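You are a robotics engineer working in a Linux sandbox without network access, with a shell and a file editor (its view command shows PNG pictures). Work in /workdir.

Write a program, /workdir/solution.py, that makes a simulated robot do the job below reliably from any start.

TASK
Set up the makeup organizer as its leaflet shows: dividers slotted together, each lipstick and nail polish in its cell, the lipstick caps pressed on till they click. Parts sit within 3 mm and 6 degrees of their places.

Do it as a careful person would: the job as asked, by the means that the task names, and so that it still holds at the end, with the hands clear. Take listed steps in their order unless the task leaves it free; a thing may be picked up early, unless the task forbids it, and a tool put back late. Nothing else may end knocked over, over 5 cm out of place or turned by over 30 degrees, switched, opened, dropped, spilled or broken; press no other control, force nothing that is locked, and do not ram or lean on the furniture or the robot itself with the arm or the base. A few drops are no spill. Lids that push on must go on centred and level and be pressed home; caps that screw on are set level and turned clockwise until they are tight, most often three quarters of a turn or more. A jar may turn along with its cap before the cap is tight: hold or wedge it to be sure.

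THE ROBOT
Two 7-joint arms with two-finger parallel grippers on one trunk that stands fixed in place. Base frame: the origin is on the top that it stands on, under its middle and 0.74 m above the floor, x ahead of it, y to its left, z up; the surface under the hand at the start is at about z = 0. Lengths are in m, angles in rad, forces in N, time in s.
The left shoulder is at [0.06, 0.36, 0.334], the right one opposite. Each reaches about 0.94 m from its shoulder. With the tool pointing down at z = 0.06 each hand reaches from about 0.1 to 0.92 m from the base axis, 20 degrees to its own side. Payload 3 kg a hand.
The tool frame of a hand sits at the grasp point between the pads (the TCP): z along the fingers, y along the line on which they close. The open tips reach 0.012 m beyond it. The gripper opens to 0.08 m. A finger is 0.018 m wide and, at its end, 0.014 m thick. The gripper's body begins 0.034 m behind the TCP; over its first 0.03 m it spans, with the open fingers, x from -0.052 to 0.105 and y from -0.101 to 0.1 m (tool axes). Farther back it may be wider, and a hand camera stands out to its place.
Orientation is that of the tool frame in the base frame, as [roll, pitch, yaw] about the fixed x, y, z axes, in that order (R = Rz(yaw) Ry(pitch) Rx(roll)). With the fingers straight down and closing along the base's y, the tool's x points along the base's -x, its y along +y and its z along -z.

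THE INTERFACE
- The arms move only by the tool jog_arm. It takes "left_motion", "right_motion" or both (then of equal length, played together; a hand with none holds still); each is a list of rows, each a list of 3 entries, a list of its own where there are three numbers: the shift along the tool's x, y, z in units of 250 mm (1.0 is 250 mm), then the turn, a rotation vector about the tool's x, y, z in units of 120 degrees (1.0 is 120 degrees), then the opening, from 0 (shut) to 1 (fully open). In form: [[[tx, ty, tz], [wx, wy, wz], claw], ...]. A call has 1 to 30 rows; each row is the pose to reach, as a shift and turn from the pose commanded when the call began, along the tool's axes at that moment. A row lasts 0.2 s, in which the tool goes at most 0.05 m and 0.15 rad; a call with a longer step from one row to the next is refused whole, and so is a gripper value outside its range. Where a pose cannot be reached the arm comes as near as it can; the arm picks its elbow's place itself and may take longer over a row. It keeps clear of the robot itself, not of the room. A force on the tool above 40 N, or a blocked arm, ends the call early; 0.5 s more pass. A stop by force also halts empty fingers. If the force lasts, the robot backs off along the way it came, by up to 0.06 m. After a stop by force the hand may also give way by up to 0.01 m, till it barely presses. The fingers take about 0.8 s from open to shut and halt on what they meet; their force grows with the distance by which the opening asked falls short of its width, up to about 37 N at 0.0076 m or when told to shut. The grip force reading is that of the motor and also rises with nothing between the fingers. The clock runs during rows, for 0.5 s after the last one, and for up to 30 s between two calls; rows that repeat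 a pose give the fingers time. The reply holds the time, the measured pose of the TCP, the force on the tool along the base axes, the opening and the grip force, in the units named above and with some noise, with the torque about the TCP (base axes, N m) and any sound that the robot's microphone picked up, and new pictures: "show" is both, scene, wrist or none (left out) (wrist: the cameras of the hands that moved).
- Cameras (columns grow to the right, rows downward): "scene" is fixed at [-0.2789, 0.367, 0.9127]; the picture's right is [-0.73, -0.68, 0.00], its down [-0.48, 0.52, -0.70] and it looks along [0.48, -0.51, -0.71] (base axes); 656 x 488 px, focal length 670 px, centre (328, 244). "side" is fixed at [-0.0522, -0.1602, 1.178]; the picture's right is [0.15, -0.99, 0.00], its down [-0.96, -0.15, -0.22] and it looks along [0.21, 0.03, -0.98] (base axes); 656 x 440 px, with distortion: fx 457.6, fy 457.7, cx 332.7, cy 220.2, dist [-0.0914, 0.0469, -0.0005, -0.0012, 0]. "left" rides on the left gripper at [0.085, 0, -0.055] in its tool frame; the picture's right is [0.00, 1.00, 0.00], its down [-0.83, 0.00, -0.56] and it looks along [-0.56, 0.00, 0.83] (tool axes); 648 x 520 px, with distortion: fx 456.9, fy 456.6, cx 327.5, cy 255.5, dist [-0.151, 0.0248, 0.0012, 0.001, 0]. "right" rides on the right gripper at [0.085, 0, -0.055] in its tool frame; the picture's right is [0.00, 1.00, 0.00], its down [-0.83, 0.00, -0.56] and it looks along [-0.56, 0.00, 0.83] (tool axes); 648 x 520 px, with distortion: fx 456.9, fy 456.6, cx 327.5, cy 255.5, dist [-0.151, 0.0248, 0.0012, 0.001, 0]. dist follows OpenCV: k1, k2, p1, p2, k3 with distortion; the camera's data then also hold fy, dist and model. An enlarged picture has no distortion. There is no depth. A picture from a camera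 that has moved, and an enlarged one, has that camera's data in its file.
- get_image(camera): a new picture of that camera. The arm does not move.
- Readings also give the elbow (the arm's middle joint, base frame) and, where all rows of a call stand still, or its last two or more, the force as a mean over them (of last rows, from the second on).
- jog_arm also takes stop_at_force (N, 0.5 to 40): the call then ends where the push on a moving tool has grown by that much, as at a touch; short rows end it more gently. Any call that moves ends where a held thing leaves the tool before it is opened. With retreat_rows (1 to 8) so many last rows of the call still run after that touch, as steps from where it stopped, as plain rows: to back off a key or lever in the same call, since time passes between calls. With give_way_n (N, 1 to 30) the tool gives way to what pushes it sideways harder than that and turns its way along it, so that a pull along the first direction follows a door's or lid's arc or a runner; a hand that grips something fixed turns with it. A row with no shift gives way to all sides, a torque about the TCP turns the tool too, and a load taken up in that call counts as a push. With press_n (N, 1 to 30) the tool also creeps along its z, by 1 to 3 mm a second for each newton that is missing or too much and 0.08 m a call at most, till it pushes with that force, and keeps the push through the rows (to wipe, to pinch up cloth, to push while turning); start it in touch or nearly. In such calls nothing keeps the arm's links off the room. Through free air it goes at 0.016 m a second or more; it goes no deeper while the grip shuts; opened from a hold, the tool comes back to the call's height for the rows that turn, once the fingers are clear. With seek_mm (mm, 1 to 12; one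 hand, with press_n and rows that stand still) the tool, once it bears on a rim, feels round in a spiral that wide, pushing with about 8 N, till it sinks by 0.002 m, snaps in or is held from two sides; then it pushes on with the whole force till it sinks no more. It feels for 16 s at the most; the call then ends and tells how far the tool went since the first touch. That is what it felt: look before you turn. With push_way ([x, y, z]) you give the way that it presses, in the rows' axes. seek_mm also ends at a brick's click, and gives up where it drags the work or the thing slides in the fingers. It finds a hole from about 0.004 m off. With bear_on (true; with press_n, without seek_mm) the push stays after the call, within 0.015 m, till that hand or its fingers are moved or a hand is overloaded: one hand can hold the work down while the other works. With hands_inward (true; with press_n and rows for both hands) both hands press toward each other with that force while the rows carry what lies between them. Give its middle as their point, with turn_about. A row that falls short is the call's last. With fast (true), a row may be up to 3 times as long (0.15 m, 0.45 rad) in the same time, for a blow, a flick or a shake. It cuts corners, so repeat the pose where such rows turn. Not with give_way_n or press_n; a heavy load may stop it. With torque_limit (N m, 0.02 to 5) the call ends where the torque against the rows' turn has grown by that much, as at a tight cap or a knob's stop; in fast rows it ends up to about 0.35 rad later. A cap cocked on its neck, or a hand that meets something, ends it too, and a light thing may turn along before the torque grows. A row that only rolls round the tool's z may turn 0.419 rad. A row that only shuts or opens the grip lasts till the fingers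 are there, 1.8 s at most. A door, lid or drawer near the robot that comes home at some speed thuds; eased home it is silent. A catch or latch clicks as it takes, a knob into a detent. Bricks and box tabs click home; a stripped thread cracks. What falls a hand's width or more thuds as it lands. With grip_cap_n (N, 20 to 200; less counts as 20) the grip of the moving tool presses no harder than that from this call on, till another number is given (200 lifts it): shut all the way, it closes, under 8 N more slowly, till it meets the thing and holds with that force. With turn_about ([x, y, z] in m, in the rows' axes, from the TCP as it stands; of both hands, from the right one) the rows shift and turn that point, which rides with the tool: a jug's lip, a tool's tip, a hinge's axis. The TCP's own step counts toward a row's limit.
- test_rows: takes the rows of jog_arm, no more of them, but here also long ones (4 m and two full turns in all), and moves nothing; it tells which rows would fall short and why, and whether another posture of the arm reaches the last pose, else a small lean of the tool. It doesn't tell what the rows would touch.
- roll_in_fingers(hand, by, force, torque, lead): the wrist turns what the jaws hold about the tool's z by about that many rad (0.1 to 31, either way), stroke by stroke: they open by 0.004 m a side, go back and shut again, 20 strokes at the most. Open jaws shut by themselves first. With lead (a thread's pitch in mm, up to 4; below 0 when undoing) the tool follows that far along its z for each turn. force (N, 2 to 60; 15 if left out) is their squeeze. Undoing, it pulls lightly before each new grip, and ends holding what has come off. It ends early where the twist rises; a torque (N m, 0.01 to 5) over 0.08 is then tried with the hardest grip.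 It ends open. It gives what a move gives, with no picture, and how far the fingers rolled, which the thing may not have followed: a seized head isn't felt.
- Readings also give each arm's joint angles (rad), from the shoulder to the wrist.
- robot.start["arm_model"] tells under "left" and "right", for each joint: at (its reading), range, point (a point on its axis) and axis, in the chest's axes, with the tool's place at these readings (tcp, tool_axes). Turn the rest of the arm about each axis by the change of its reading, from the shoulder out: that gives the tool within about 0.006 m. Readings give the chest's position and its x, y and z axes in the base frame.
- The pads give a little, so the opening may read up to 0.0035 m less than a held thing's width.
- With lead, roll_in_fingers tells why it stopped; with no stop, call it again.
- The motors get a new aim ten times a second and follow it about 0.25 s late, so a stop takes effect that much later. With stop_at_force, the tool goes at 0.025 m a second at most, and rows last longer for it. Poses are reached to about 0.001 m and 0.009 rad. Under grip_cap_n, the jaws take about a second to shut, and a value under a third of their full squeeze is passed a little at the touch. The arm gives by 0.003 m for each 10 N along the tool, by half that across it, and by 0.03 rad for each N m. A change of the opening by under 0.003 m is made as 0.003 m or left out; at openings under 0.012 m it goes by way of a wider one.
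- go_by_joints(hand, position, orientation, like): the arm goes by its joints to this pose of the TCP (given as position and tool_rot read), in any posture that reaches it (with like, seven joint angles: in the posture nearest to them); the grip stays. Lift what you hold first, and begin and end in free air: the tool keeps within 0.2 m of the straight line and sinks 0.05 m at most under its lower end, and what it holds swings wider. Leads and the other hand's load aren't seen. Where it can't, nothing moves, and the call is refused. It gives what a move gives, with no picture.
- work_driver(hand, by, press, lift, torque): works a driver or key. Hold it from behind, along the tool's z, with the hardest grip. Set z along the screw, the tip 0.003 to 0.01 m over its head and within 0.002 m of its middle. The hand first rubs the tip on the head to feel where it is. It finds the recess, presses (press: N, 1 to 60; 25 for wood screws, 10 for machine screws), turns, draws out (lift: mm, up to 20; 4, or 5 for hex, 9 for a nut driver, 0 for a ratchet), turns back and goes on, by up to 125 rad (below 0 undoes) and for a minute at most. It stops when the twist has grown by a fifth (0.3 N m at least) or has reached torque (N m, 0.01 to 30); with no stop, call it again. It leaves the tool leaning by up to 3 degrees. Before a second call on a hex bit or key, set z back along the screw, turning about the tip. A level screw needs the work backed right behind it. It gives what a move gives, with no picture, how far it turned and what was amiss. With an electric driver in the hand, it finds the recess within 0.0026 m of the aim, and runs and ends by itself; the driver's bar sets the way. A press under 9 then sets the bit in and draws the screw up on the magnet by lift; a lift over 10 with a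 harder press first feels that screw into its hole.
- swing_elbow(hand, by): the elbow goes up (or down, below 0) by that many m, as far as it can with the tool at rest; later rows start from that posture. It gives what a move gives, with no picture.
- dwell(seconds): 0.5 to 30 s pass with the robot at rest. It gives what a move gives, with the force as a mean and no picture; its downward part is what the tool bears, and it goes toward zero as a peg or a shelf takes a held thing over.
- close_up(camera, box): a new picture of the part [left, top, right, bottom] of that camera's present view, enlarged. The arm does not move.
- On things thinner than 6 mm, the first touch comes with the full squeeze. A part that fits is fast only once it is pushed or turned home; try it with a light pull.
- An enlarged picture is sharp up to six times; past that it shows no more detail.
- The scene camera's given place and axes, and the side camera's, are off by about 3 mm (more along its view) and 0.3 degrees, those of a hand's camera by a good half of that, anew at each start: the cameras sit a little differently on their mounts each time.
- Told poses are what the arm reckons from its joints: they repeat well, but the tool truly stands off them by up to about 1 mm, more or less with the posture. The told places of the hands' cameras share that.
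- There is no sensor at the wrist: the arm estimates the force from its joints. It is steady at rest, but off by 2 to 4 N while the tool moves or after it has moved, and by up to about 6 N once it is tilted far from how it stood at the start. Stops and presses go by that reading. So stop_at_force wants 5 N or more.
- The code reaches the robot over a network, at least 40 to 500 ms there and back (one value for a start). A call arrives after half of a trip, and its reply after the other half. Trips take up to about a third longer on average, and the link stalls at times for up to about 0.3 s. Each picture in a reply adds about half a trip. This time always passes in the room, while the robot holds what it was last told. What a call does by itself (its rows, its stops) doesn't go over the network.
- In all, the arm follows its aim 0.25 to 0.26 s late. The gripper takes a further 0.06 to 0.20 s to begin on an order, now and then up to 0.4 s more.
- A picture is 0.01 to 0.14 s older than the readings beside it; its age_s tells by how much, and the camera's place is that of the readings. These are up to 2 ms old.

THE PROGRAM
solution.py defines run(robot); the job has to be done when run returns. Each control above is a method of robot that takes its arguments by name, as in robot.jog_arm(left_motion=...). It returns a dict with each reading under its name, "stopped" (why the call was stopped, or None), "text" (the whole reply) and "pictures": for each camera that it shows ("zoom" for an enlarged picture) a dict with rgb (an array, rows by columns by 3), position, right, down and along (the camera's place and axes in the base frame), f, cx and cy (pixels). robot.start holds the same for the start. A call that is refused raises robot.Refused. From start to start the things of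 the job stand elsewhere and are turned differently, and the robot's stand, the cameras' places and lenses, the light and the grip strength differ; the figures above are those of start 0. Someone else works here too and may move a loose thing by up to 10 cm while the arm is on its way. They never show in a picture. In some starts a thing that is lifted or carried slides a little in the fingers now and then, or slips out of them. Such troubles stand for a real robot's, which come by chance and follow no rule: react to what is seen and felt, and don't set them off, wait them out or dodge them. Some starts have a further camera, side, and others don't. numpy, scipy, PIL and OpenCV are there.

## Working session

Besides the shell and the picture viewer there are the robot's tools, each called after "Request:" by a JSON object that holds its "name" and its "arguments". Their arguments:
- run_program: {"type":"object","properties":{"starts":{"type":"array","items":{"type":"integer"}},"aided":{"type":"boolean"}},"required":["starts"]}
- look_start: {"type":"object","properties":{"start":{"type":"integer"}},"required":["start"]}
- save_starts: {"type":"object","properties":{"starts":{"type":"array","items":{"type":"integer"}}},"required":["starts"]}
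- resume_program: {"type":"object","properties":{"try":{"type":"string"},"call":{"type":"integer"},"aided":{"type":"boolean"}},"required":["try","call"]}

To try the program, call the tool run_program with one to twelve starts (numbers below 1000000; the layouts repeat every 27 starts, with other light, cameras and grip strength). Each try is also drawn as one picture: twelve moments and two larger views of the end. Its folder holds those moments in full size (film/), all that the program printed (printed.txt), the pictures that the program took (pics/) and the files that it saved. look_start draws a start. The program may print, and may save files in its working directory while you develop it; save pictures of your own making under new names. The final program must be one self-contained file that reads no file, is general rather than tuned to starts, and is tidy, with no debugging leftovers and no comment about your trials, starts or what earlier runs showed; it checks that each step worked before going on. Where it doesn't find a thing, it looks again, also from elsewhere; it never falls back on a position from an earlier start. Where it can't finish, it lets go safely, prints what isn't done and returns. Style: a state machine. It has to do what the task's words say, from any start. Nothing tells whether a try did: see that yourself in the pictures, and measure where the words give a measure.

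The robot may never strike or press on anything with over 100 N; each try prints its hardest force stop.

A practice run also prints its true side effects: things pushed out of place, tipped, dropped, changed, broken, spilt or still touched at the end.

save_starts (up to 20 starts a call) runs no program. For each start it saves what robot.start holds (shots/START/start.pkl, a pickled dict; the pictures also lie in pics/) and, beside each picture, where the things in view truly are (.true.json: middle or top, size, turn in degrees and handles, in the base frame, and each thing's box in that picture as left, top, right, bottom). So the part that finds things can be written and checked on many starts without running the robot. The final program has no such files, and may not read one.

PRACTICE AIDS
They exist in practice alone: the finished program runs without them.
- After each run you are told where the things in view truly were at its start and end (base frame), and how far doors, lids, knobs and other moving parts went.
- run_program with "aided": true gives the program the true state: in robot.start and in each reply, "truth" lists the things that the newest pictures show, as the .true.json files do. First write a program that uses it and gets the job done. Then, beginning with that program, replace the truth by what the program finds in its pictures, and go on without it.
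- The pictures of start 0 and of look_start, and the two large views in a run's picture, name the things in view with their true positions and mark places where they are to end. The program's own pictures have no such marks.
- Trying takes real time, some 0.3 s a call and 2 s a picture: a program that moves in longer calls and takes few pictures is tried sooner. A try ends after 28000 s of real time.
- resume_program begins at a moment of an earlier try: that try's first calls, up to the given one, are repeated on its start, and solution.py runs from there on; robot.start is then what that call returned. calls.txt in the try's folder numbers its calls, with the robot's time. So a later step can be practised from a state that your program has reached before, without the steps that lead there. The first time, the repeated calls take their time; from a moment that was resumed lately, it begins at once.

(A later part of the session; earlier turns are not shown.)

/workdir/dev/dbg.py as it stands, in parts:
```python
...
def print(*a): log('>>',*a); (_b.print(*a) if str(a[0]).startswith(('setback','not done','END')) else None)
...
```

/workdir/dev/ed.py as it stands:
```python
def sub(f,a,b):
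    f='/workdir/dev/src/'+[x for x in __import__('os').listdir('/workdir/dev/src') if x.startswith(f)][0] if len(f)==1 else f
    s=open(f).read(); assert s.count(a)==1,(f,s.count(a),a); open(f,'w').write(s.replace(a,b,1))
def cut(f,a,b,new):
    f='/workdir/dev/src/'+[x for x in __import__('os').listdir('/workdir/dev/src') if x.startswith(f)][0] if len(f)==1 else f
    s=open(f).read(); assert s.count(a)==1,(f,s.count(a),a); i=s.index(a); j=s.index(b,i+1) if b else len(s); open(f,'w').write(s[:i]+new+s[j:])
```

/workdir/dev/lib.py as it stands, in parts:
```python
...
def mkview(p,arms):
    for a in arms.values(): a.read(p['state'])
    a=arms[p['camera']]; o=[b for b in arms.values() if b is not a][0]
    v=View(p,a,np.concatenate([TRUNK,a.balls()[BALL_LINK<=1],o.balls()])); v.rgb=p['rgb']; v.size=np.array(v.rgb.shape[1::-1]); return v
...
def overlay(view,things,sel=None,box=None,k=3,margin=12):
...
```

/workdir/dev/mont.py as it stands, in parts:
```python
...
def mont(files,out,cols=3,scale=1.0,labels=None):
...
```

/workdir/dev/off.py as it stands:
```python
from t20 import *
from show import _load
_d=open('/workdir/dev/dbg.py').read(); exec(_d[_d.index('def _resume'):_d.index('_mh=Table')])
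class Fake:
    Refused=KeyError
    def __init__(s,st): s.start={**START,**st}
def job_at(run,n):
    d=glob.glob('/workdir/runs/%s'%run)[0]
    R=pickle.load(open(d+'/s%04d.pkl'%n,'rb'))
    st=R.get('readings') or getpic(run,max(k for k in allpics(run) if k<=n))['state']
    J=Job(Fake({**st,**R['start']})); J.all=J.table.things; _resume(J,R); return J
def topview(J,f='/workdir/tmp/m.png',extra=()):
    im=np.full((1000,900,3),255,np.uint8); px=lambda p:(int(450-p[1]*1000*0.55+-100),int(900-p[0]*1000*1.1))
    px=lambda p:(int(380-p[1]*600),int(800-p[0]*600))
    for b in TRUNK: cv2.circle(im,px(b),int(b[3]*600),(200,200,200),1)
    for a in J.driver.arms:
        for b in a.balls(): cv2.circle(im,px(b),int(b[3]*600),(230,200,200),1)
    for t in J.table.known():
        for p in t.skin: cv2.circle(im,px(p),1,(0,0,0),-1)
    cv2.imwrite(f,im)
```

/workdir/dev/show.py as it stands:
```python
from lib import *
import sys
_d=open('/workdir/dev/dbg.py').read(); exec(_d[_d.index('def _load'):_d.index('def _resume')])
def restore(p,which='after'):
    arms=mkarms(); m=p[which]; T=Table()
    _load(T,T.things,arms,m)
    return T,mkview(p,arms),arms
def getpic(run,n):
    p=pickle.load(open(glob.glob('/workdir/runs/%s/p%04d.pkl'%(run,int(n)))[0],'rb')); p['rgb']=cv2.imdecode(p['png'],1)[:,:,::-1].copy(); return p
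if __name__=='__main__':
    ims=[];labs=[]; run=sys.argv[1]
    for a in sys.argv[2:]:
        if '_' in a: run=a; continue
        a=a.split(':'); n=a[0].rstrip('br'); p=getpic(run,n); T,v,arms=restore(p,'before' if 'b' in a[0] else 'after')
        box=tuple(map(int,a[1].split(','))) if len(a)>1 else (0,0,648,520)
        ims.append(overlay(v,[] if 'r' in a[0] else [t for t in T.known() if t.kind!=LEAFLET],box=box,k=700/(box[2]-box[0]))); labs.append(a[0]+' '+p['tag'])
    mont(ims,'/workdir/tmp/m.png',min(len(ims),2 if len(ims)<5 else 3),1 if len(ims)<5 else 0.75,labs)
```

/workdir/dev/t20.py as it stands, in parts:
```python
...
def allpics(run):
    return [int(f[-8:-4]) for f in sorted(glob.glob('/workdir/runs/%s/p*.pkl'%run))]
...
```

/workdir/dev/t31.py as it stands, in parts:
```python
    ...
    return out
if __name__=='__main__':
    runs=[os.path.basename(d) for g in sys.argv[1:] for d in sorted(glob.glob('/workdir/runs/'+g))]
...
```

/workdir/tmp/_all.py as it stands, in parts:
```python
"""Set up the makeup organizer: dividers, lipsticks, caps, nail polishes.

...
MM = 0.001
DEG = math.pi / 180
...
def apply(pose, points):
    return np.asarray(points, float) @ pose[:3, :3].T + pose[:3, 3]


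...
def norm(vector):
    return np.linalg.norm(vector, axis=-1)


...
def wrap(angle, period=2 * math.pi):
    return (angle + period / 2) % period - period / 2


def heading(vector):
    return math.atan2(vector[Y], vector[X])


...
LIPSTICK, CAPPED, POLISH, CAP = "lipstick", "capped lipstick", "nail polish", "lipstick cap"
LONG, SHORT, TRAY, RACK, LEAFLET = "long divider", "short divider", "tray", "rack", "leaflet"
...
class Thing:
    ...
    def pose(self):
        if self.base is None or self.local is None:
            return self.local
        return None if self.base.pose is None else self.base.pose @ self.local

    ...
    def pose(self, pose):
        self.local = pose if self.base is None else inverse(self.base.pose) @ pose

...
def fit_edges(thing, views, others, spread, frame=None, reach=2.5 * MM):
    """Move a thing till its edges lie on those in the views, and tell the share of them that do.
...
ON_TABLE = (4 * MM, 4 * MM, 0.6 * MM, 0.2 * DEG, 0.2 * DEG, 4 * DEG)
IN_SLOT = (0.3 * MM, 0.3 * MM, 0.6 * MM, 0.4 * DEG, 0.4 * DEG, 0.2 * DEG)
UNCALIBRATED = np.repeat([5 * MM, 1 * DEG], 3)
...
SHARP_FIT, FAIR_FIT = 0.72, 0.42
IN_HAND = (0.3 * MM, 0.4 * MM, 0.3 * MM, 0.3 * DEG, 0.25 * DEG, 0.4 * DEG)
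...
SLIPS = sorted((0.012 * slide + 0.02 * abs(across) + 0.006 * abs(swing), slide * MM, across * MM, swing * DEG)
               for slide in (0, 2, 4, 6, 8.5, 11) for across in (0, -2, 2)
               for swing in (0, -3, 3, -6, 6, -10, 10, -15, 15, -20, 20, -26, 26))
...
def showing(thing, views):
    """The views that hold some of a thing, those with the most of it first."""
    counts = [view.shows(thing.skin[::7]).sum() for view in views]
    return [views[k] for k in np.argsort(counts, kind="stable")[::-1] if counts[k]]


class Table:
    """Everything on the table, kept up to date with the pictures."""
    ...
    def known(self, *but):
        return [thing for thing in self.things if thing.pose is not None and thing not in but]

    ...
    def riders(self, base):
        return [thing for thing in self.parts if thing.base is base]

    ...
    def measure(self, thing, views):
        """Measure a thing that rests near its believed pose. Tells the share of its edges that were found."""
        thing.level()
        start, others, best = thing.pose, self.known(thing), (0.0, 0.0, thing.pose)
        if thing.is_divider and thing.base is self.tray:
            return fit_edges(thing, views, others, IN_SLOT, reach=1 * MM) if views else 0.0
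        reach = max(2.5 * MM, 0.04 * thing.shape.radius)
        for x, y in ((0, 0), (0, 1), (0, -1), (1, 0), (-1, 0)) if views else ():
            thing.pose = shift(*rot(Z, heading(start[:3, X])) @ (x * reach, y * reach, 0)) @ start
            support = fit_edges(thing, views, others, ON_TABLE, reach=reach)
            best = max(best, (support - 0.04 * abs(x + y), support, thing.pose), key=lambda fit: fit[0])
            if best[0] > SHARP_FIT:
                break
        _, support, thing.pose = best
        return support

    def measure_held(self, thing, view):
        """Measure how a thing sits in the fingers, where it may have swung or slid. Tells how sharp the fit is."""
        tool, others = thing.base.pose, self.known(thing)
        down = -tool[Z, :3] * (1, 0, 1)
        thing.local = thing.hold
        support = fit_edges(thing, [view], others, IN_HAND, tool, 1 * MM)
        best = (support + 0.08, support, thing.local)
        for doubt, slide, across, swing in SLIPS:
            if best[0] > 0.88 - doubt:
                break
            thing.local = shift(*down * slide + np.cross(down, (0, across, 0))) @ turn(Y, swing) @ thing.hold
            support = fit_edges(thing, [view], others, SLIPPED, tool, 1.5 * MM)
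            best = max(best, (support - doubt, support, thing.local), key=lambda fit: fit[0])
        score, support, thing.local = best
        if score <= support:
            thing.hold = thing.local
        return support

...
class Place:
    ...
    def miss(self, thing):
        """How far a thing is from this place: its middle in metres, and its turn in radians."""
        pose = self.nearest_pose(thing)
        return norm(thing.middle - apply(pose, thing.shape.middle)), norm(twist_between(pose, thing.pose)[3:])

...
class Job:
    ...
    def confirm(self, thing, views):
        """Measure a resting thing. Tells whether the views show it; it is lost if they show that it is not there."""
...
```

```bash
cd /workdir/dev; cat > /tmp/a.py <<'E'
from t20 import *
ims=[];labs=[]
for run,n in (('018_start5',524),('018_start5',532),('018_start1',596),('018_start10',877)):
    p=getpic(run,n); T,v,arms=restore(p,'before'); th=v.arm.load
    if n==532: th.hold=H
    H=th.hold
    th.local=th.hold; s=fit_edges(th,[v],T.known(th),IN_HAND,v.tool,1*MM)
    v.rgb=255*(v.rgb/255.)**0.7
    ims.append(overlay(v,T.known(T.leaflet),[th],box=(0,0,648,520),k=1)); labs.append('%d %.2f'%(n,s))
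mont(ims,'/workdir/tmp/m.png',2,1,labs)
E
./py /tmp/a.py
```

```text
(no output)
```

View /workdir/tmp/m.png

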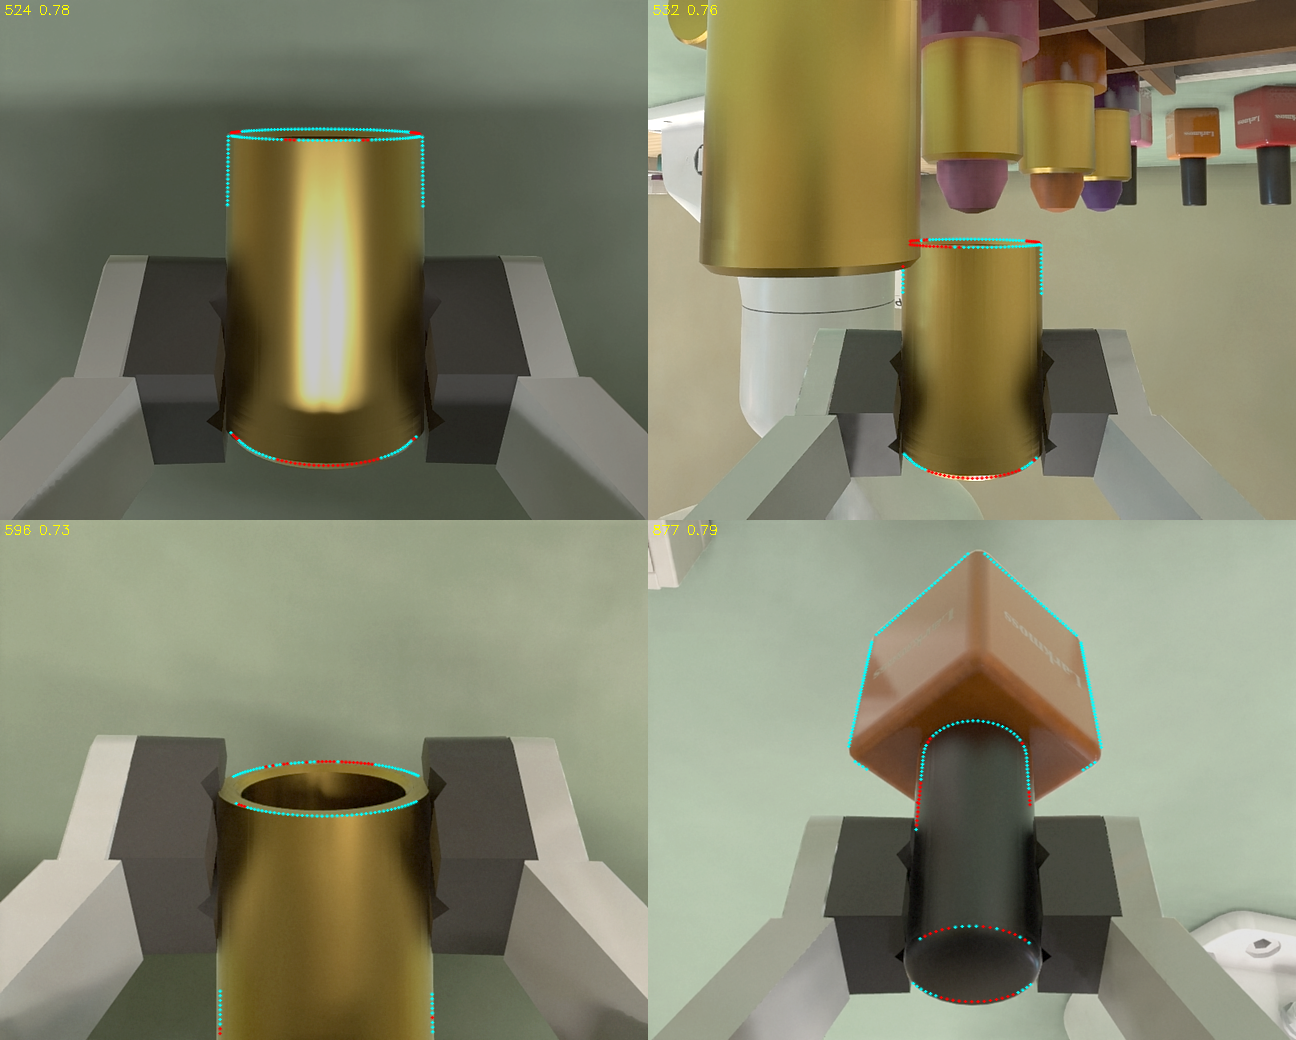

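```bash
cd /workdir/dev; cat > /tmp/a.py <<'E'
from ed import *
sub('f',' in SLIPS:',' in SLIPS if thing.is_divider or support < SHARP_FIT else ():')
E
./py /tmp/a.py; cat > t32.py <<'E'
from off import *
def vs(th,truth):
    c=[t for t in truth if t['name']==(th.name.replace('capped ','') if th.kind!=TRAY else 'makeup organizer')]
    mid=th.middle if th.kind!=CAPPED else apply(th.pose,(0,0,0.0325)); t=min(c,key=lambda t:norm(mid-t['centre']))
    return '%s tilt %.1f/%s yaw %.1f'%(((mid-t['centre'])*1e3).round(1),math.acos(min(1,th.pose[2,2]))/DEG,t.get('tilt'),wrap(heading(th.pose[:3,0])-t['yaw']*DEG,math.pi/2)/DEG*(not th.is_round))
def replay(run,n,show=False):
    J=job_at(run,n); T=J.table; arms={a.name:a for a in J.driver.arms}; views=[]; cnt=0
    for k in allpics(run):
        if k<=n: continue
        p=getpic(run,k)
        if p['tag']!='inspect' or cnt==6: break
        cnt+=1; v=mkview(p,arms); truth=p['truth']
        if p['f']<470: J.confirm(T.tray,[v]); truth0=p['truth']
        else: views.append(v)
    J.confirm(T.tray,views); print(run,n,'tray',vs(T.tray,truth0))
    for part in T.riders(T.tray):
        b=part.middle; s=T.measure(part,showing(part,views))
        pl=min((pl for pl in J.places if part in pl.parts),key=lambda pl:pl.miss(part)[0])
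        print('  ',part.name,'s=%.2f'%s,((part.middle-b)*1e3).round(1),vs(part,truth0),'miss',(np.array(pl.miss(part))/(MM,DEG)).round(1))
    if show: mont([overlay(v,T.known(T.leaflet),box=(0,0,648,520),k=1) for v in views],'/workdir/tmp/m.png',2,1,['']*4)
if __name__=='__main__':
    for a in sys.argv[1:]: replay(a.split(':')[0],int(a.split(':')[1]),True)
E
grep INSPECT /workdir/runs/018_start10/log.txt; sed -n 714,745p /workdir/runs/018_start4/log.txt | cut -c1-150;  ./py t32.py 018_start4:546
```

```text
INSPECT #934 [1689s] 
INSPECT #962 [1740s] 
INSPECT #1005 [1833s] 
INSPECT #1050 [1943s] 
INSPECT #1100 [2064s] 
INSPECT #546 [948s] 
    #551 picture
      fit tray s=0.78 d[-0.9 -0.5 0.1](-0.1) vs truth [-1.0 -0.3 -1.4] tilt 0/0
    #552 picture
    #553 picture
    #559 picture
      fit tray s=0.76 d[1.1 0.8 0.3](-0.2) vs truth [0.1 0.5 -1.1] tilt 0/0
    #560 picture
    #561 picture
      fit tray s=0.60 d[-0.2 -0.2 0.3](0.1) vs truth [-0.0 0.3 -0.7] tilt 0/0
      fit long divider s=0.70 d[0.3 0.0 -0.2](-0.1) vs truth [-0.1 0.3 0.3] tilt 0/0
      fit short divider s=0.67 d[0.2 1.0 -4.1](-0.1) vs truth [-0.0 0.9 -3.6] tilt 0/0
      fit short divider s=0.74 d[0.0 -0.2 -3.9](0.1) vs truth [-0.6 -0.6 -3.4] tilt 1/0
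      fit short divider s=0.70 d[0.2 -0.0 -4.1](-0.3) vs truth [0.3 0.2 -3.6] tilt 0/0
      fit red capped lipstick s=0.65 d[0.5 -0.0 -1.5](0.3) vs truth [-0.3 -0.0 -0.7] tilt 0/0
      fit pink capped lipstick s=0.56 d[-0.2 -0.4 -0.9](-0.5) vs truth [-0.1 0.1 -0.4] tilt 0/0
      fit orange lipstick s=0.56 d[1.0 1.0 0.9](0.5) vs truth [-0.4 -0.2 0.3] tilt 0/0
      fit purple lipstick s=0.53 d[-1.3 -0.2 1.2](0.5) vs truth [-0.5 0.3 0.7] tilt 0/0
CHOOSE #561 [967s] 
APPROACH #561 [967s] short divider right tilt 25
    #562 973.4 jog r p[374.9 -684.5 349.5] F[-1.0, -1.1, -0.9] gap 13.4/0 
    #569 picture
      fit tray s=0.71 d[-0.8 -0.3 -0.4](0.2) vs truth [-0.8 0.0 -1.1] tilt 0/0
      fit short divider s=0.64 d[0.1 -0.1 0.1](0.0) vs truth [-0.4 -0.2 -3.9] tilt 1/0
    #570 picture
      fit short divider s=0.74 d[-0.3 0.2 0.5](0.2) vs truth [-0.7 -0.0 -3.5] tilt 1/0
      fit tray s=0.71 d[0.1 0.1 -0.0](-0.0) vs truth [-0.8 0.1 -1.1] tilt 0/0
    #571 987.8 jog r p[373.2 -76.2 119.5] F[0.1, 0.9, 2.2] gap 13.4/0 
    #572 991.9 jog r p[373.0 -75.6 69.3] F[0.4, -1.7, -1.3] gap 13.4/0 
    #573 picture
      fit tray s=0.74 d[0.1 -0.4 -0.5](-0.0) vs truth [-0.6 -0.3 -1.7] tilt 0/0
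      fit short divider s=0.47 d[0.2 -0.1 0.2](-0.0) vs truth [-0.2 -0.3 -3.8] tilt 1/0
018_start4 546 tray [-0.   0.3 -0.7] tilt 0.3/0 yaw 0.3
   long divider s=0.70 [ 0.4  0.  -0.4] [-0.1  0.3  0.1] tilt 0.4/0 yaw 0.1 miss [0.4 0.5]
   short divider s=0.69 [ 0.2  1.  -4.2] [-0.1  0.9 -3.7] tilt 0.3/0 yaw 0.3 miss [4.1 0.5]
   short divider s=0.73 [ 0.  -0.2 -3.9] [-0.6 -0.6 -3.4] tilt 1.2/0 yaw 0.3 miss [3.4 1. ]
   short divider s=0.75 [-0.2  0.6 -4.6] [-0.1  0.9 -4.1] tilt 0.7/0 yaw 0.1 miss [4.3 0.8]
   red capped lipstick s=0.65 [ 0.5 -0.  -1.6] [-0.3 -0.  -0.8] tilt 0.3/0 yaw -0.0 miss [1.  0.2]
   pink capped lipstick s=0.57 [-0.2 -0.4 -1. ] [-0.1  0.1 -0.4] tilt 0.3/0 yaw -0.0 miss [0.4 0.3]
   orange lipstick s=0.56 [1.1 1.  0.8] [-0.3 -0.2  0.2] tilt 0.3/0 yaw -0.0 miss [1.5 0.4]
   purple lipstick s=0.52 [-1.3 -0.2  1.2] [-0.5  0.3  0.7] tilt 0.3/0 yaw -0.0 miss [1.7 0.3]
```

View /workdir/tmp/m.png

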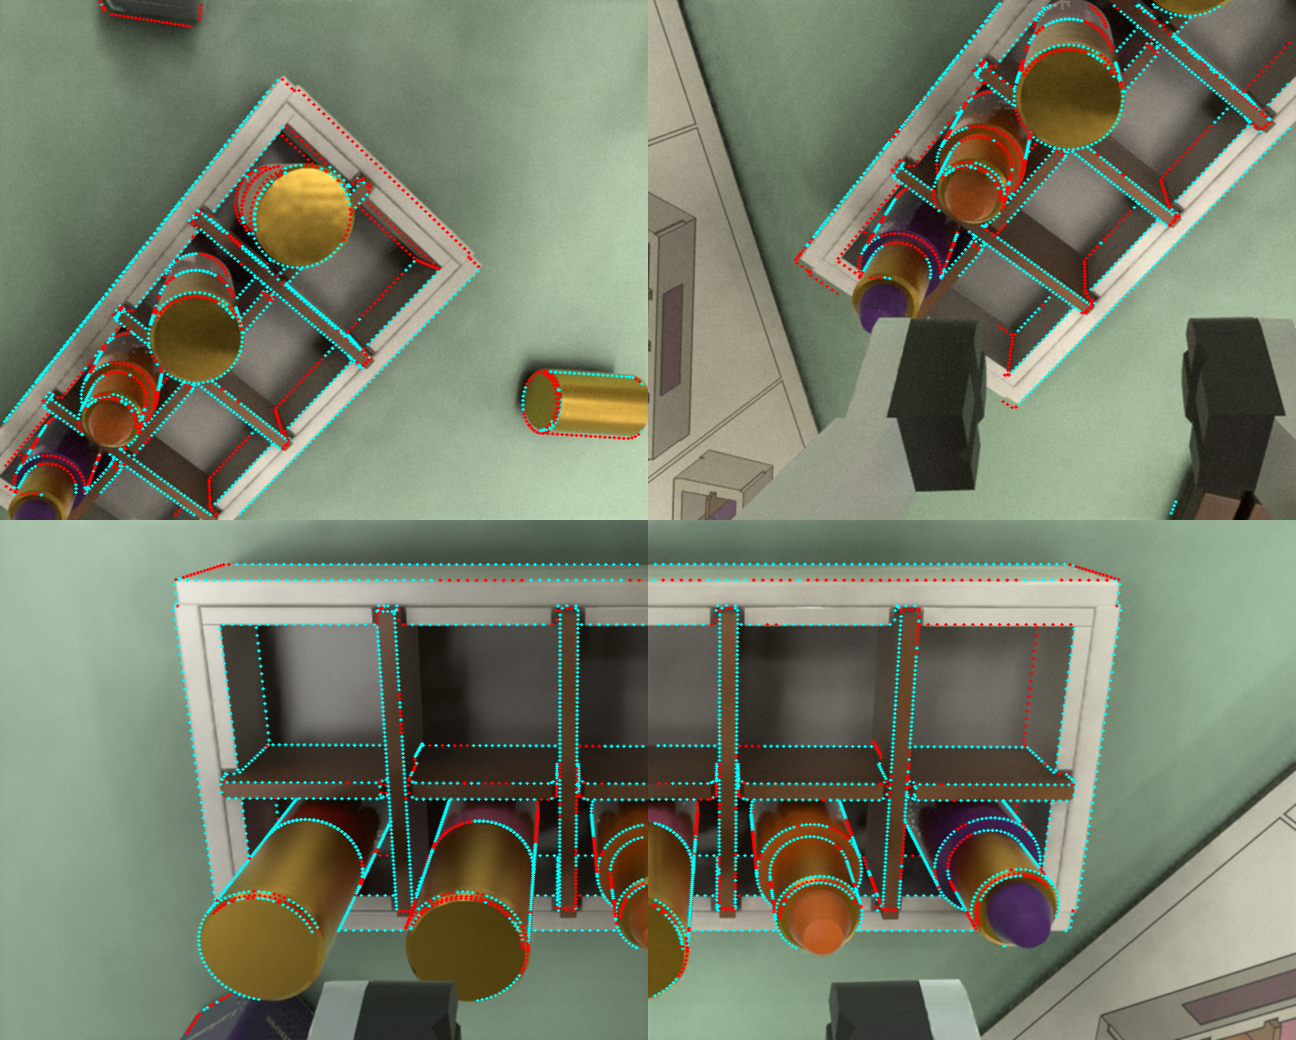

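```bash
cd /workdir/dev; cat > /tmp/a.py <<'E'
from ed import *
sub('f','''            return fit_edges(thing, views, others, IN_SLOT, reach=1 * MM) if views else 0.0
''','''            support = fit_edges(thing, views, others, IN_SLOT, reach=1 * MM) if views else 0.0
            thing.pose = start
            return support
''')
E
./py /tmp/a.py; cat > t32.py <<'E'
from off import *
def tr(th,truth):
    c=[t for t in truth if t['name']==(th.name.replace('capped ','') if th.kind!=TRAY else 'makeup organizer')]
    mid=th.middle if th.kind!=CAPPED else apply(th.pose,(0,0,0.0325))
    if not c: return np.full(4,np.nan)
    t=min(c,key=lambda t:norm(mid-t['centre']))
    return np.r_[(mid-t['centre'])*1e3,wrap(heading(th.pose[:3,0])-t['yaw']*DEG,math.pi/2)/DEG*(not th.is_round)]
def replay(run,n,show=False):
    J=job_at(run,n); T=J.table; arms={a.name:a for a in J.driver.arms}; ims=[]
    ks=[k for k in allpics(run) if k>n][:6]; res={}
    for g in (ks[:3],ks[3:]):
        ps=[getpic(run,k) for k in g]; views=[mkview(p,arms) for p in ps]; truth=ps[0]['truth']
        J.confirm(T.tray,views[:1]); J.confirm(T.tray,views); e0=tr(T.tray,truth)
        for part in T.riders(T.tray):
            b=part.local; s=T.measure(part,showing(part,views[1:]))
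            pl=min((pl for pl in J.places if part in pl.parts),key=lambda pl:pl.miss(part)[0])
            res.setdefault(part,[]).append('s=%.2f e%s m%s'%(s,(tr(part,truth)-e0).round(1),(np.array(pl.miss(part))/(MM,DEG)).round(1)))
        ims+=[overlay(v,T.known(T.leaflet),box=(0,0,648,520),k=1) for v in views[1:]]
    print(run,n)
    for p,r in res.items(): print('  ',p.name.ljust(22),*r) if not p.is_divider else print(r[0][:6],r[1][:6],end=' ')
    if show: mont(ims,'/workdir/tmp/m.png',2,1,['']*4)
if __name__=='__main__':
    for a in sys.argv[1:]: replay(a.split(':')[0],int(a.split(':')[1]),True)
E
./py t32.py 018_start4:546 018_start10:934 018_start10:1005 018_start10:1100
```

```text
018_start4 546
s=0.73 s=0.68 s=0.83 s=0.67 s=0.69 s=0.69 s=0.70 s=0.85    red capped lipstick    s=0.59 e[ 0.2 -0.2  0.8 -0.4] m[1.4 0.2] s=0.72 e[-0.5 -0.2  0.5 -0.1] m[0.9 0.2]
   pink capped lipstick   s=0.64 e[ 0.4  0.3  0.8 -0.4] m[0.9 0.3] s=0.69 e[ 0.1 -0.5 -0.1 -0.1] m[0.8 0.2]
   orange lipstick        s=0.70 e[ 0.1 -0.3  0.5 -0.4] m[1.2 0.2] s=0.64 e[ 0.1 -0.8  0.1 -0.1] m[1.5 0.1]
   purple lipstick        s=0.76 e[ 0.4  0.7  0.2 -0.4] m[1.  0.1] s=0.61 e[ 0.6 -0.2 -0.1 -0.1] m[0.4 0.1]
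018_start10 934
s=0.67 s=0.63 s=0.69 s=0.77 s=0.68 s=0.82 s=0.57 s=0.61    red nail polish        s=0.69 e[ 0.  -0.   0.2  0.1] m[0.7 4.9] s=0.66 e[ 0.5 -0.2  0.3 -0.7] m[0.4 5.7]
   pink nail polish       s=0.71 e[-0.8  0.2  0.4  0. ] m[0.8 1. ] s=0.60 e[-0.8 -1.1  1.1 -0.7] m[1.  0.7]
   orange nail polish     s=0.67 e[ 0.1 -0.8  0.2 -0.6] m[2.1 0.7] s=0.62 e[ 0.1 -0.5  0.4 -4.8] m[1.9 4.8]
   purple nail polish     s=0.44 e[-0.7  1.1  0.4  1.1] m[1.9 0.1] s=0.72 e[-0.6 -0.5  0.7  1.9] m[1.  0.9]
   red capped lipstick    s=0.71 e[-0.7  0.1  0.6  0.5] m[2.  0.1] s=0.68 e[-0.5  0.2  0.2  0.6] m[1.9 0. ]
   pink capped lipstick   s=0.62 e[-0.6 -0.1  0.6  0.5] m[1.1 0.3] s=0.71 e[-0.7 -0.5 -0.3  0.6] m[0.9 0.2]
   orange capped lipstick s=0.67 e[ 0.1 -0.1  0.7  0.5] m[0.9 0.3] s=0.71 e[-0.6 -0.2  0.4  0.6] m[0.3 0.4]
   purple capped lipstick s=0.74 e[-0.6 -0.2  0.3  0.5] m[1.7 0.4] s=0.81 e[-0.7 -0.3  0.4  0.6] m[1.9 0. ]
018_start10 1005
s=0.72 s=0.71 s=0.66 s=0.81 s=0.67 s=0.61 s=0.70 s=0.83    red nail polish        s=0.50 e[-0.5  0.2  0.4  0.2] m[0.8 1.8] s=0.81 e[-0.2  0.6  0.6 -2.2] m[1.3 4.2]
   pink nail polish       s=0.70 e[-0.7  0.6  0.3  2.4] m[1.2 3.4] s=0.68 e[-0.6 -0.1  0.8  0.7] m[0.6 1.7]
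   orange nail polish     s=0.71 e[-0.1 -0.3  0.3  2.3] m[1.6 2.3] s=0.57 e[ 0.2 -0.7  0.5  2.2] m[2.  2.2]
   purple nail polish     s=0.59 e[-0.8 -0.2  0.2  1.8] m[0.8 0.8] s=0.67 e[-2.2 -1.2  0.4  0.5] m[1.2 0.5]
   red capped lipstick    s=0.69 e[-0.7  0.6  0.2  0.6] m[1.8 0.1] s=0.83 e[-1.   0.3  0.5  0.4] m[1.7 0.1]
   pink capped lipstick   s=0.75 e[-0.5  0.1  0.5  0.6] m[1.2 0.1] s=0.72 e[-0.9  0.   0.3  0.4] m[0.9 0.2]
   orange capped lipstick s=0.58 e[-0.1 -0.1  0.6  0.6] m[0.6 0.4] s=0.59 e[ 0.3 -0.3  0.4  0.4] m[0.8 0.2]
   purple capped lipstick s=0.66 e[-0.4  0.2  0.7  0.6] m[1.4 0.1] s=0.78 e[-0.5 -0.   0.3  0.4] m[1.5 0.2]
018_start10 1100
s=0.73 s=0.71 s=0.67 s=0.84 s=0.56 s=0.59 s=0.68 s=0.82    red nail polish        s=0.50 e[-0.4  2.6  0.3  0.6] m[3.2 1.4] s=0.79 e[-0.1  0.6  0.6 -2.3] m[1.3 4.3]
   pink nail polish       s=0.70 e[-0.   0.   0.3  0.9] m[0.8 1.1] s=0.67 e[ 0.2 -0.7  0.9  1.1] m[0.6 0.9]
   orange nail polish     s=0.68 e[-0.2 -0.4  0.5  1.4] m[1.5 1.4] s=0.59 e[ 0.2 -0.7  0.5  1.3] m[2.  1.3]
   purple nail polish     s=0.59 e[-1.  -0.2  0.4  1.7] m[0.7 0.7] s=0.68 e[-2.3 -1.2  0.5  0.3] m[1.2 0.7]
   red capped lipstick    s=0.70 e[-0.6  0.8  0.1  0.7] m[1.8 0.1] s=0.79 e[-0.8  0.4  0.4  0.5] m[1.7 0.1]
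   pink capped lipstick   s=0.74 e[-0.4  0.2  0.5  0.7] m[1.2 0.1] s=0.73 e[-0.9  0.1  0.3  0.5] m[0.9 0.2]
   orange capped lipstick s=0.67 e[-0.   0.1  0.5  0.7] m[0.8 0.1] s=0.59 e[ 0.2 -0.1  0.3  0.5] m[0.7 0.2]
   purple capped lipstick s=0.66 e[-0.5  0.3  0.7  0.7] m[1.4 0.1] s=0.77 e[-0.6  0.1  0.3  0.5] m[1.5 0.2]
```

View /workdir/tmp/m.png

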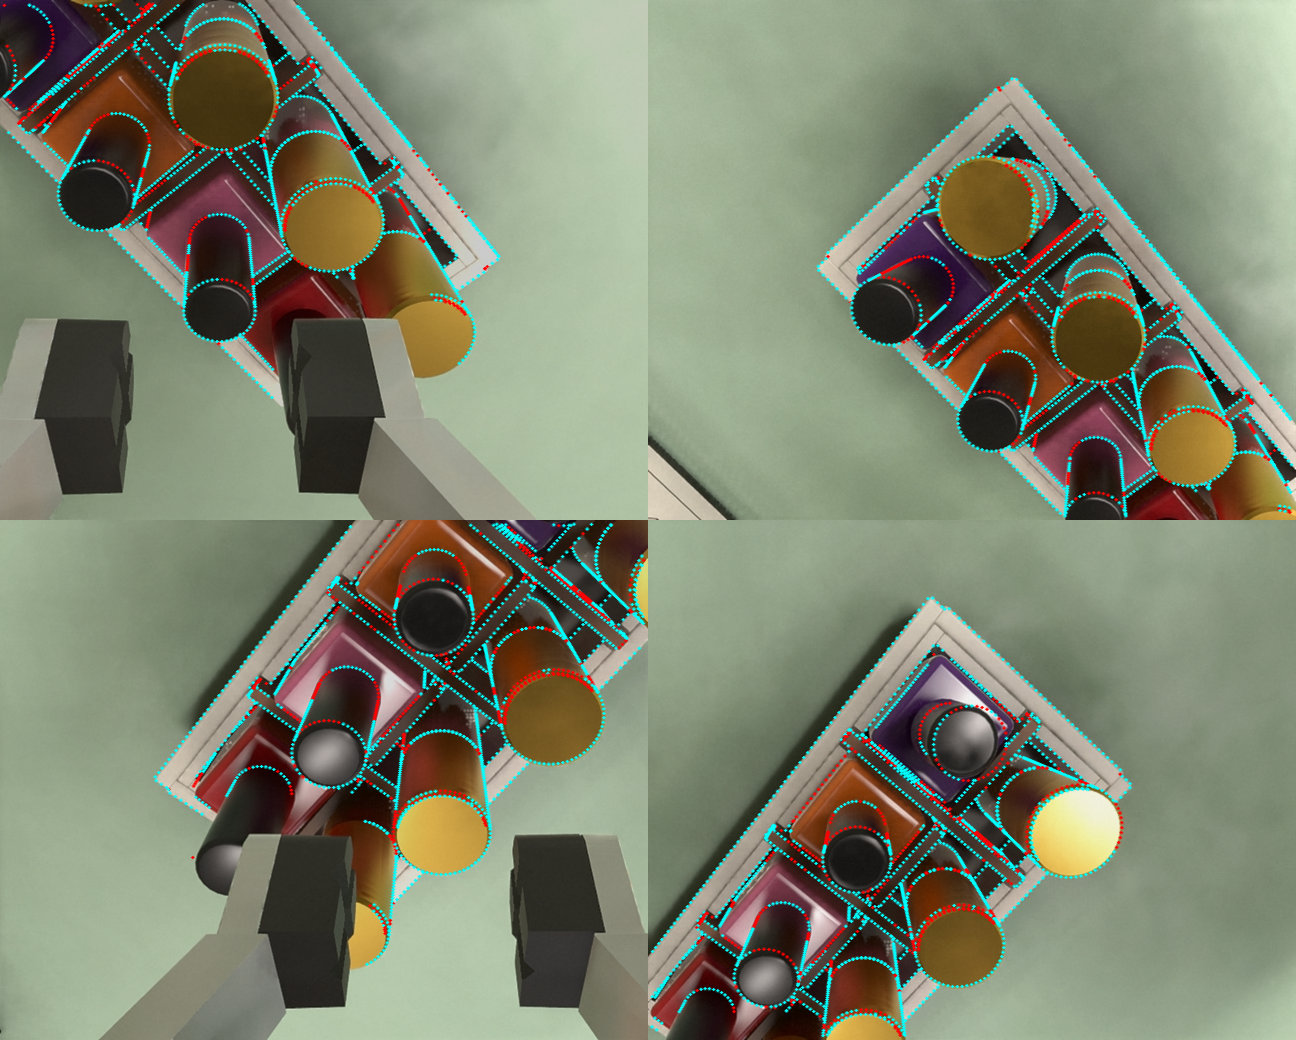

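```bash
cd /workdir/dev; cat > /tmp/a.py <<'E'
from ed import *
cut('f','        if thing.is_divider and thing.base is self.tray:','        reach = max(2.5','''        if thing.base is self.tray and views:
            best = (0.0, fit_edges(thing, views, others, IN_TRAY, reach=1 * MM), thing.pose)
            if thing.is_divider:
                thing.pose = start
            if thing.is_divider or best[1] > 0.6:
                return best[1]
            best = (best[1] + 0.08,) + best[1:]
''')
sub('f','IN_SLOT = (0.3 * MM, 0.3 * MM, 0.6 * MM, 0.4 * DEG, 0.4 * DEG, 0.2 * DEG)','IN_TRAY = (0.6 * MM, 0.6 * MM, 0.3 * MM, 0.2 * DEG, 0.2 * DEG, 0.7 * DEG)')
E
./py /tmp/a.py; cat > t33.py <<'E'
from t32 import *
run=sys.argv[1]; th=None; kinds=sys.argv[2]
for n in allpics(run):
    p=pickle.load(open('/workdir/runs/%s/p%04d.pkl'%(run,n),'rb')); j=p['before']['job']
    if not j['grasp'] or p['tag'] not in('approach','carry','insert','check'): continue
    k=j['grasp'][1]
    if kinds not in p['before']['things'][k][2]['kind']: continue
    p=getpic(run,n); T,v,arms=restore(p,'before'); A=Table().things
    th=[t for t in T.things if t.colour==A[k].colour and t.kind==p['before']['things'][k][2]['kind']][0]
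    if p['f']<470 and p['tag'] in('carry','insert'): continue
    e0=np.zeros(4)
    if th.base is T.tray and p['f']<470: T.measure(T.tray,[v])
    if th.base is T.tray: e0=tr(T.tray,p['truth'])*(1,1,1,0)
    b=tr(th,p['truth'])
    s=T.measure_held(th,v) if th.base is v.arm else T.measure(th,[v])
    c=[t for t in p['truth'] if t['name']==th.name]
    print(n,p['tag'][:3],'zoom'*(p['f']>470),th.name,'s=%.2f'%s,'before',(b-e0).round(1),'after',(tr(th,p['truth'])-e0).round(1),'true yaw in tray %.1f'%(wrap(c[0]['yaw']*DEG-heading(T.tray.pose[:3,0]),math.pi/2)/DEG) if c and p['tag']!='approach' else '')
E
./py t33.py 018_start10 polish 2>&1 | cut -c1-150 | head -60
```

```text
785 app  red nail polish s=0.76 before [ 1.6  1.8 -0.4 -1.2] after [-0.1 -0.  -1.   0.2] 
786 app zoom red nail polish s=0.71 before [-0.2 -0.1 -1.2  1.1] after [ 0.1 -0.1 -1.  -0.1] 
789 app  red nail polish s=0.74 before [ 0.2  0.1 -0.9  0.7] after [-0.2 -0.5 -1.2  0.8] 
790 app zoom red nail polish s=0.69 before [-0.3 -0.3 -1.4  1.8] after [-0.2 -0.1 -0.9 -0.6] 
797 car zoom red nail polish s=0.67 before [-0.2 -0.4 -1.   3.6] after [-0.4 -1.  -0.3  3.3] true yaw in tray -40.2
802 ins zoom red nail polish s=0.63 before [-0.4  0.1  1.2  3.1] after [ 0.8  0.7 -0.   2.8] true yaw in tray -3.4
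806 ins zoom red nail polish s=0.66 before [ 0.7  0.7 -0.2  0.6] after [0.2 0.8 0.  3.6] true yaw in tray -0.4
816 che  red nail polish s=0.58 before [ 0.7 -0.7  0.8  4.6] after [-0.  -0.3  0.2  4.3] true yaw in tray -4.3
817 che zoom red nail polish s=0.62 before [ 0.1 -0.1  0.   2.2] after [ 0.1 -0.4  0.4  0.8] true yaw in tray -4.3
826 app  pink nail polish s=0.81 before [-0.2  0.6 -1.6  1.8] after [ 0.4 -0.4 -0.7  0.2] 
827 app zoom pink nail polish s=0.68 before [ 0.5 -0.1 -0.7  2.7] after [ 0.3 -0.8 -0.8  0. ] 
830 app  pink nail polish s=0.81 before [ 0.3 -0.7 -1.  -0.1] after [-0.1 -0.8 -0.7  0. ] 
831 app zoom pink nail polish s=0.70 before [-0.1 -0.7 -0.8  2.7] after [-0.1 -1.1 -0.7  0.1] 
838 car zoom pink nail polish s=0.74 before [-0.3 -0.9 -0.4  0.6] after [-0.1 -0.9 -0.1  0.4] true yaw in tray 1.7
842 ins zoom pink nail polish s=0.77 before [ 0.8 -0.7 -0.3 -1.1] after [ 0.3 -0.6 -0.2  0. ] true yaw in tray -0.5
846 ins zoom pink nail polish s=0.70 before [ 0.5 -0.2 -0.1 -0.4] after [ 0.4 -0.4 -0.2 -0.3] true yaw in tray 0.5
856 che  pink nail polish s=0.74 before [-0.6 -0.3  0.9 -1.4] after [-0.8  0.   0.3 -1.2] true yaw in tray 1.5
857 che zoom pink nail polish s=0.58 before [-0.9  0.4  0.3 -2.9] after [-0.9  0.2  0.5 -2.8] true yaw in tray 1.5
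865 app  orange nail polish s=0.79 before [ 0.5 -0.5 -0.7 -2. ] after [ 0.2 -0.3 -0.8 -0.2] 
866 app zoom orange nail polish s=0.74 before [ 0.4 -0.6 -0.8  3.1] after [-0.4 -0.2 -0.8  0.2] 
869 app  orange nail polish s=0.82 before [-0.3  0.2 -1.8  1.1] after [-0.2  0.2 -0.9  0.3] 
870 app zoom orange nail polish s=0.78 before [-0.1 -0.1 -1.   2.9] after [-0.3  0.2 -0.8  0.1] 
877 car zoom orange nail polish s=0.79 before [-0.3  1.5 -1.8  1.6] after [-0.5  1.5 -1.3  1.1] true yaw in tray -42.5
881 ins zoom orange nail polish s=0.71 before [-0.5  0.9 -2.   0.6] after [-0.4  0.9 -1.2  0.7] true yaw in tray -1.3
885 ins zoom orange nail polish s=0.80 before [-0.9  1.2 -1.  -1.1] after [-0.8  0.7 -1.   0.7] true yaw in tray 0.7
895 che  orange nail polish s=0.61 before [-1.   0.6 -0.6 -0.5] after [-0.4  0.3  0.3 -0.7] true yaw in tray 0.6
896 che zoom orange nail polish s=0.58 before [-0.8  0.6  0.1  0.4] after [-0.2 -0.3  0.3  0. ] true yaw in tray 0.6
905 app  purple nail polish s=0.71 before [ 0.7 -2.9 -1.1  1.4] after [ 0.5 -0.2 -0.8  0.4] 
906 app zoom purple nail polish s=0.63 before [ 1.   0.  -0.6 -2.3] after [-0.  -0.4 -0.7  0.1] 
909 app  purple nail polish s=0.75 before [ 0.3 -0.2 -0.3  0.2] after [ 0.4 -0.5 -1.   0.2] 
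910 app zoom purple nail polish s=0.67 before [ 0.7 -0.5 -1.1 -2.8] after [ 0.5 -0.6 -0.8  0.1] 
917 car zoom purple nail polish s=0.67 before [-0.4 -0.2 -1.3 -2.1] after [-0.6 -0.3 -0.7 -1.5] true yaw in tray -22.4
922 ins zoom purple nail polish s=0.69 before [-0.3 -0.5 -1.7 -1.4] after [-0.1 -0.4 -0.6 -1.5] true yaw in tray 1.5
926 ins zoom purple nail polish s=0.71 before [-0.6 -0.8 -0.3 -2.6] after [-0.5 -0.6 -0.2 -1.9] true yaw in tray 2.5
933 che  purple nail polish s=0.69 before [-1.2 -0.6  0.2  0.5] after [-0.6 -0.3  0.4  0.6] true yaw in tray -0.5
934 che zoom purple nail polish s=0.67 before [0.1 0.5 1.1 1.5] after [-0.5 -0.3  0.5  1.4] true yaw in tray -0.5
950 app  red nail polish s=0.61 before [ 1.1 -0.3 -0.5 -1.7] after [ 0.5  0.1  0.2 -1.5] 
951 app zoom red nail polish s=0.64 before [ 0.4 -0.3  0.1 -1.2] after [ 0.4  0.1  0.4 -1.1] 
954 app  red nail polish s=0.69 before [-0.3  0.2  0.3 -0.1] after [ 0.4 -0.7  0.2 -0.1] 
955 app zoom red nail polish s=0.61 before [-0.1 -0.7  0.5  0.1] after [ 0.2 -0.1  0.4  0.1] 
974 app  red nail polish s=0.63 before [ -1.4   7.5 -10.   -3.5] after [  3.9   3.8 -10.1  -0.9] 
975 app zoom red nail polish s=0.48 before [  4.6   4.4 -10.6  -4.2] after [ 4.1  3.6 -9.8 -1.8] 
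978 app  red nail polish s=0.56 before [ 2.9  2.3 -6.9 -2.1] after [ 2.8  2.7 -5.3 -1.4] 
979 app zoom red nail polish s=0.48 before [ 4.   3.6 -5.9 -0.2] after [ 2.5  2.7 -4.7 -1. ] 
986 car zoom red nail polish s=0.79 before [-0.4 -0.2 -1.1  1.5] after [-0.1  0.4 -0.4  1.2] true yaw in tray 0.8
990 ins zoom red nail polish s=0.77 before [ 1.  -0.8 -0.7  1.9] after [ 1.  -0.5 -0.7  1.1] true yaw in tray -1.3
994 ins zoom red nail polish s=0.75 before [ 1.  -0.3 -0.6  1.2] after [ 1.2 -0.4 -0.9  0.3] true yaw in tray -1.3
1004 che  red nail polish s=0.63 before [-0.3 -0.1  0.5  1.3] after [-0.1  0.1  0.3  1.4] true yaw in tray -1.3
1005 che zoom red nail polish s=0.65 before [-0.   0.5  0.1 -0.2] after [-0.2  0.1  0.4 -0.4] true yaw in tray -1.3
1020 app  pink nail polish s=0.75 before [-0.3  0.8 -0.3  5.7] after [-1.  -0.1  0.4  5.4] 
1021 app zoom pink nail polish s=0.65 before [-1.1  0.1  0.6 -2.4] after [-1.1 -0.2  0.5 -2.3] 
1024 app  pink nail polish s=0.76 before [-1.5  0.2  1.4 -1.3] after [-0.9  0.   0.4 -1.3] 
1025 app zoom pink nail polish s=0.61 before [-1.6  0.8  1.  -1.1] after [-0.9  0.2  0.5 -1.2] 
1032 car zoom pink nail polish s=0.79 before [ 0.3  0.2  0.5 -0.3] after [ 0.3 -0.4  0.7 -0.5] true yaw in tray 1.4
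1035 ins zoom pink nail polish s=0.78 before [ 0.7 -0.8  0.1 -0.6] after [ 0.3 -0.6  0.5 -0.4] true yaw in tray 0.5
1039 ins zoom pink nail polish s=0.76 before [ 0.6  0.2 -0.  -0.4] after [ 0.1  0.3  0.4 -0.1] true yaw in tray 0.5
1049 che  pink nail polish s=0.78 before [-0.6  0.4  1.  -0.5] after [-1.   0.4  0.3 -0.4] true yaw in tray 0.5
1050 che zoom pink nail polish s=0.62 before [-1.1  0.8  0.4 -3.4] after [-0.8  0.4  0.5 -3.3] true yaw in tray 0.5
1066 app  pink nail polish s=0.71 before [-0.2  0.7 -1.4 -4.4] after [-0.8  0.6  0.3 -4.1] 
1067 app zoom pink nail polish s=0.66 before [-1.2  0.1  0.5  4. ] after [-1.1  0.4  0.5  3.9] 
```

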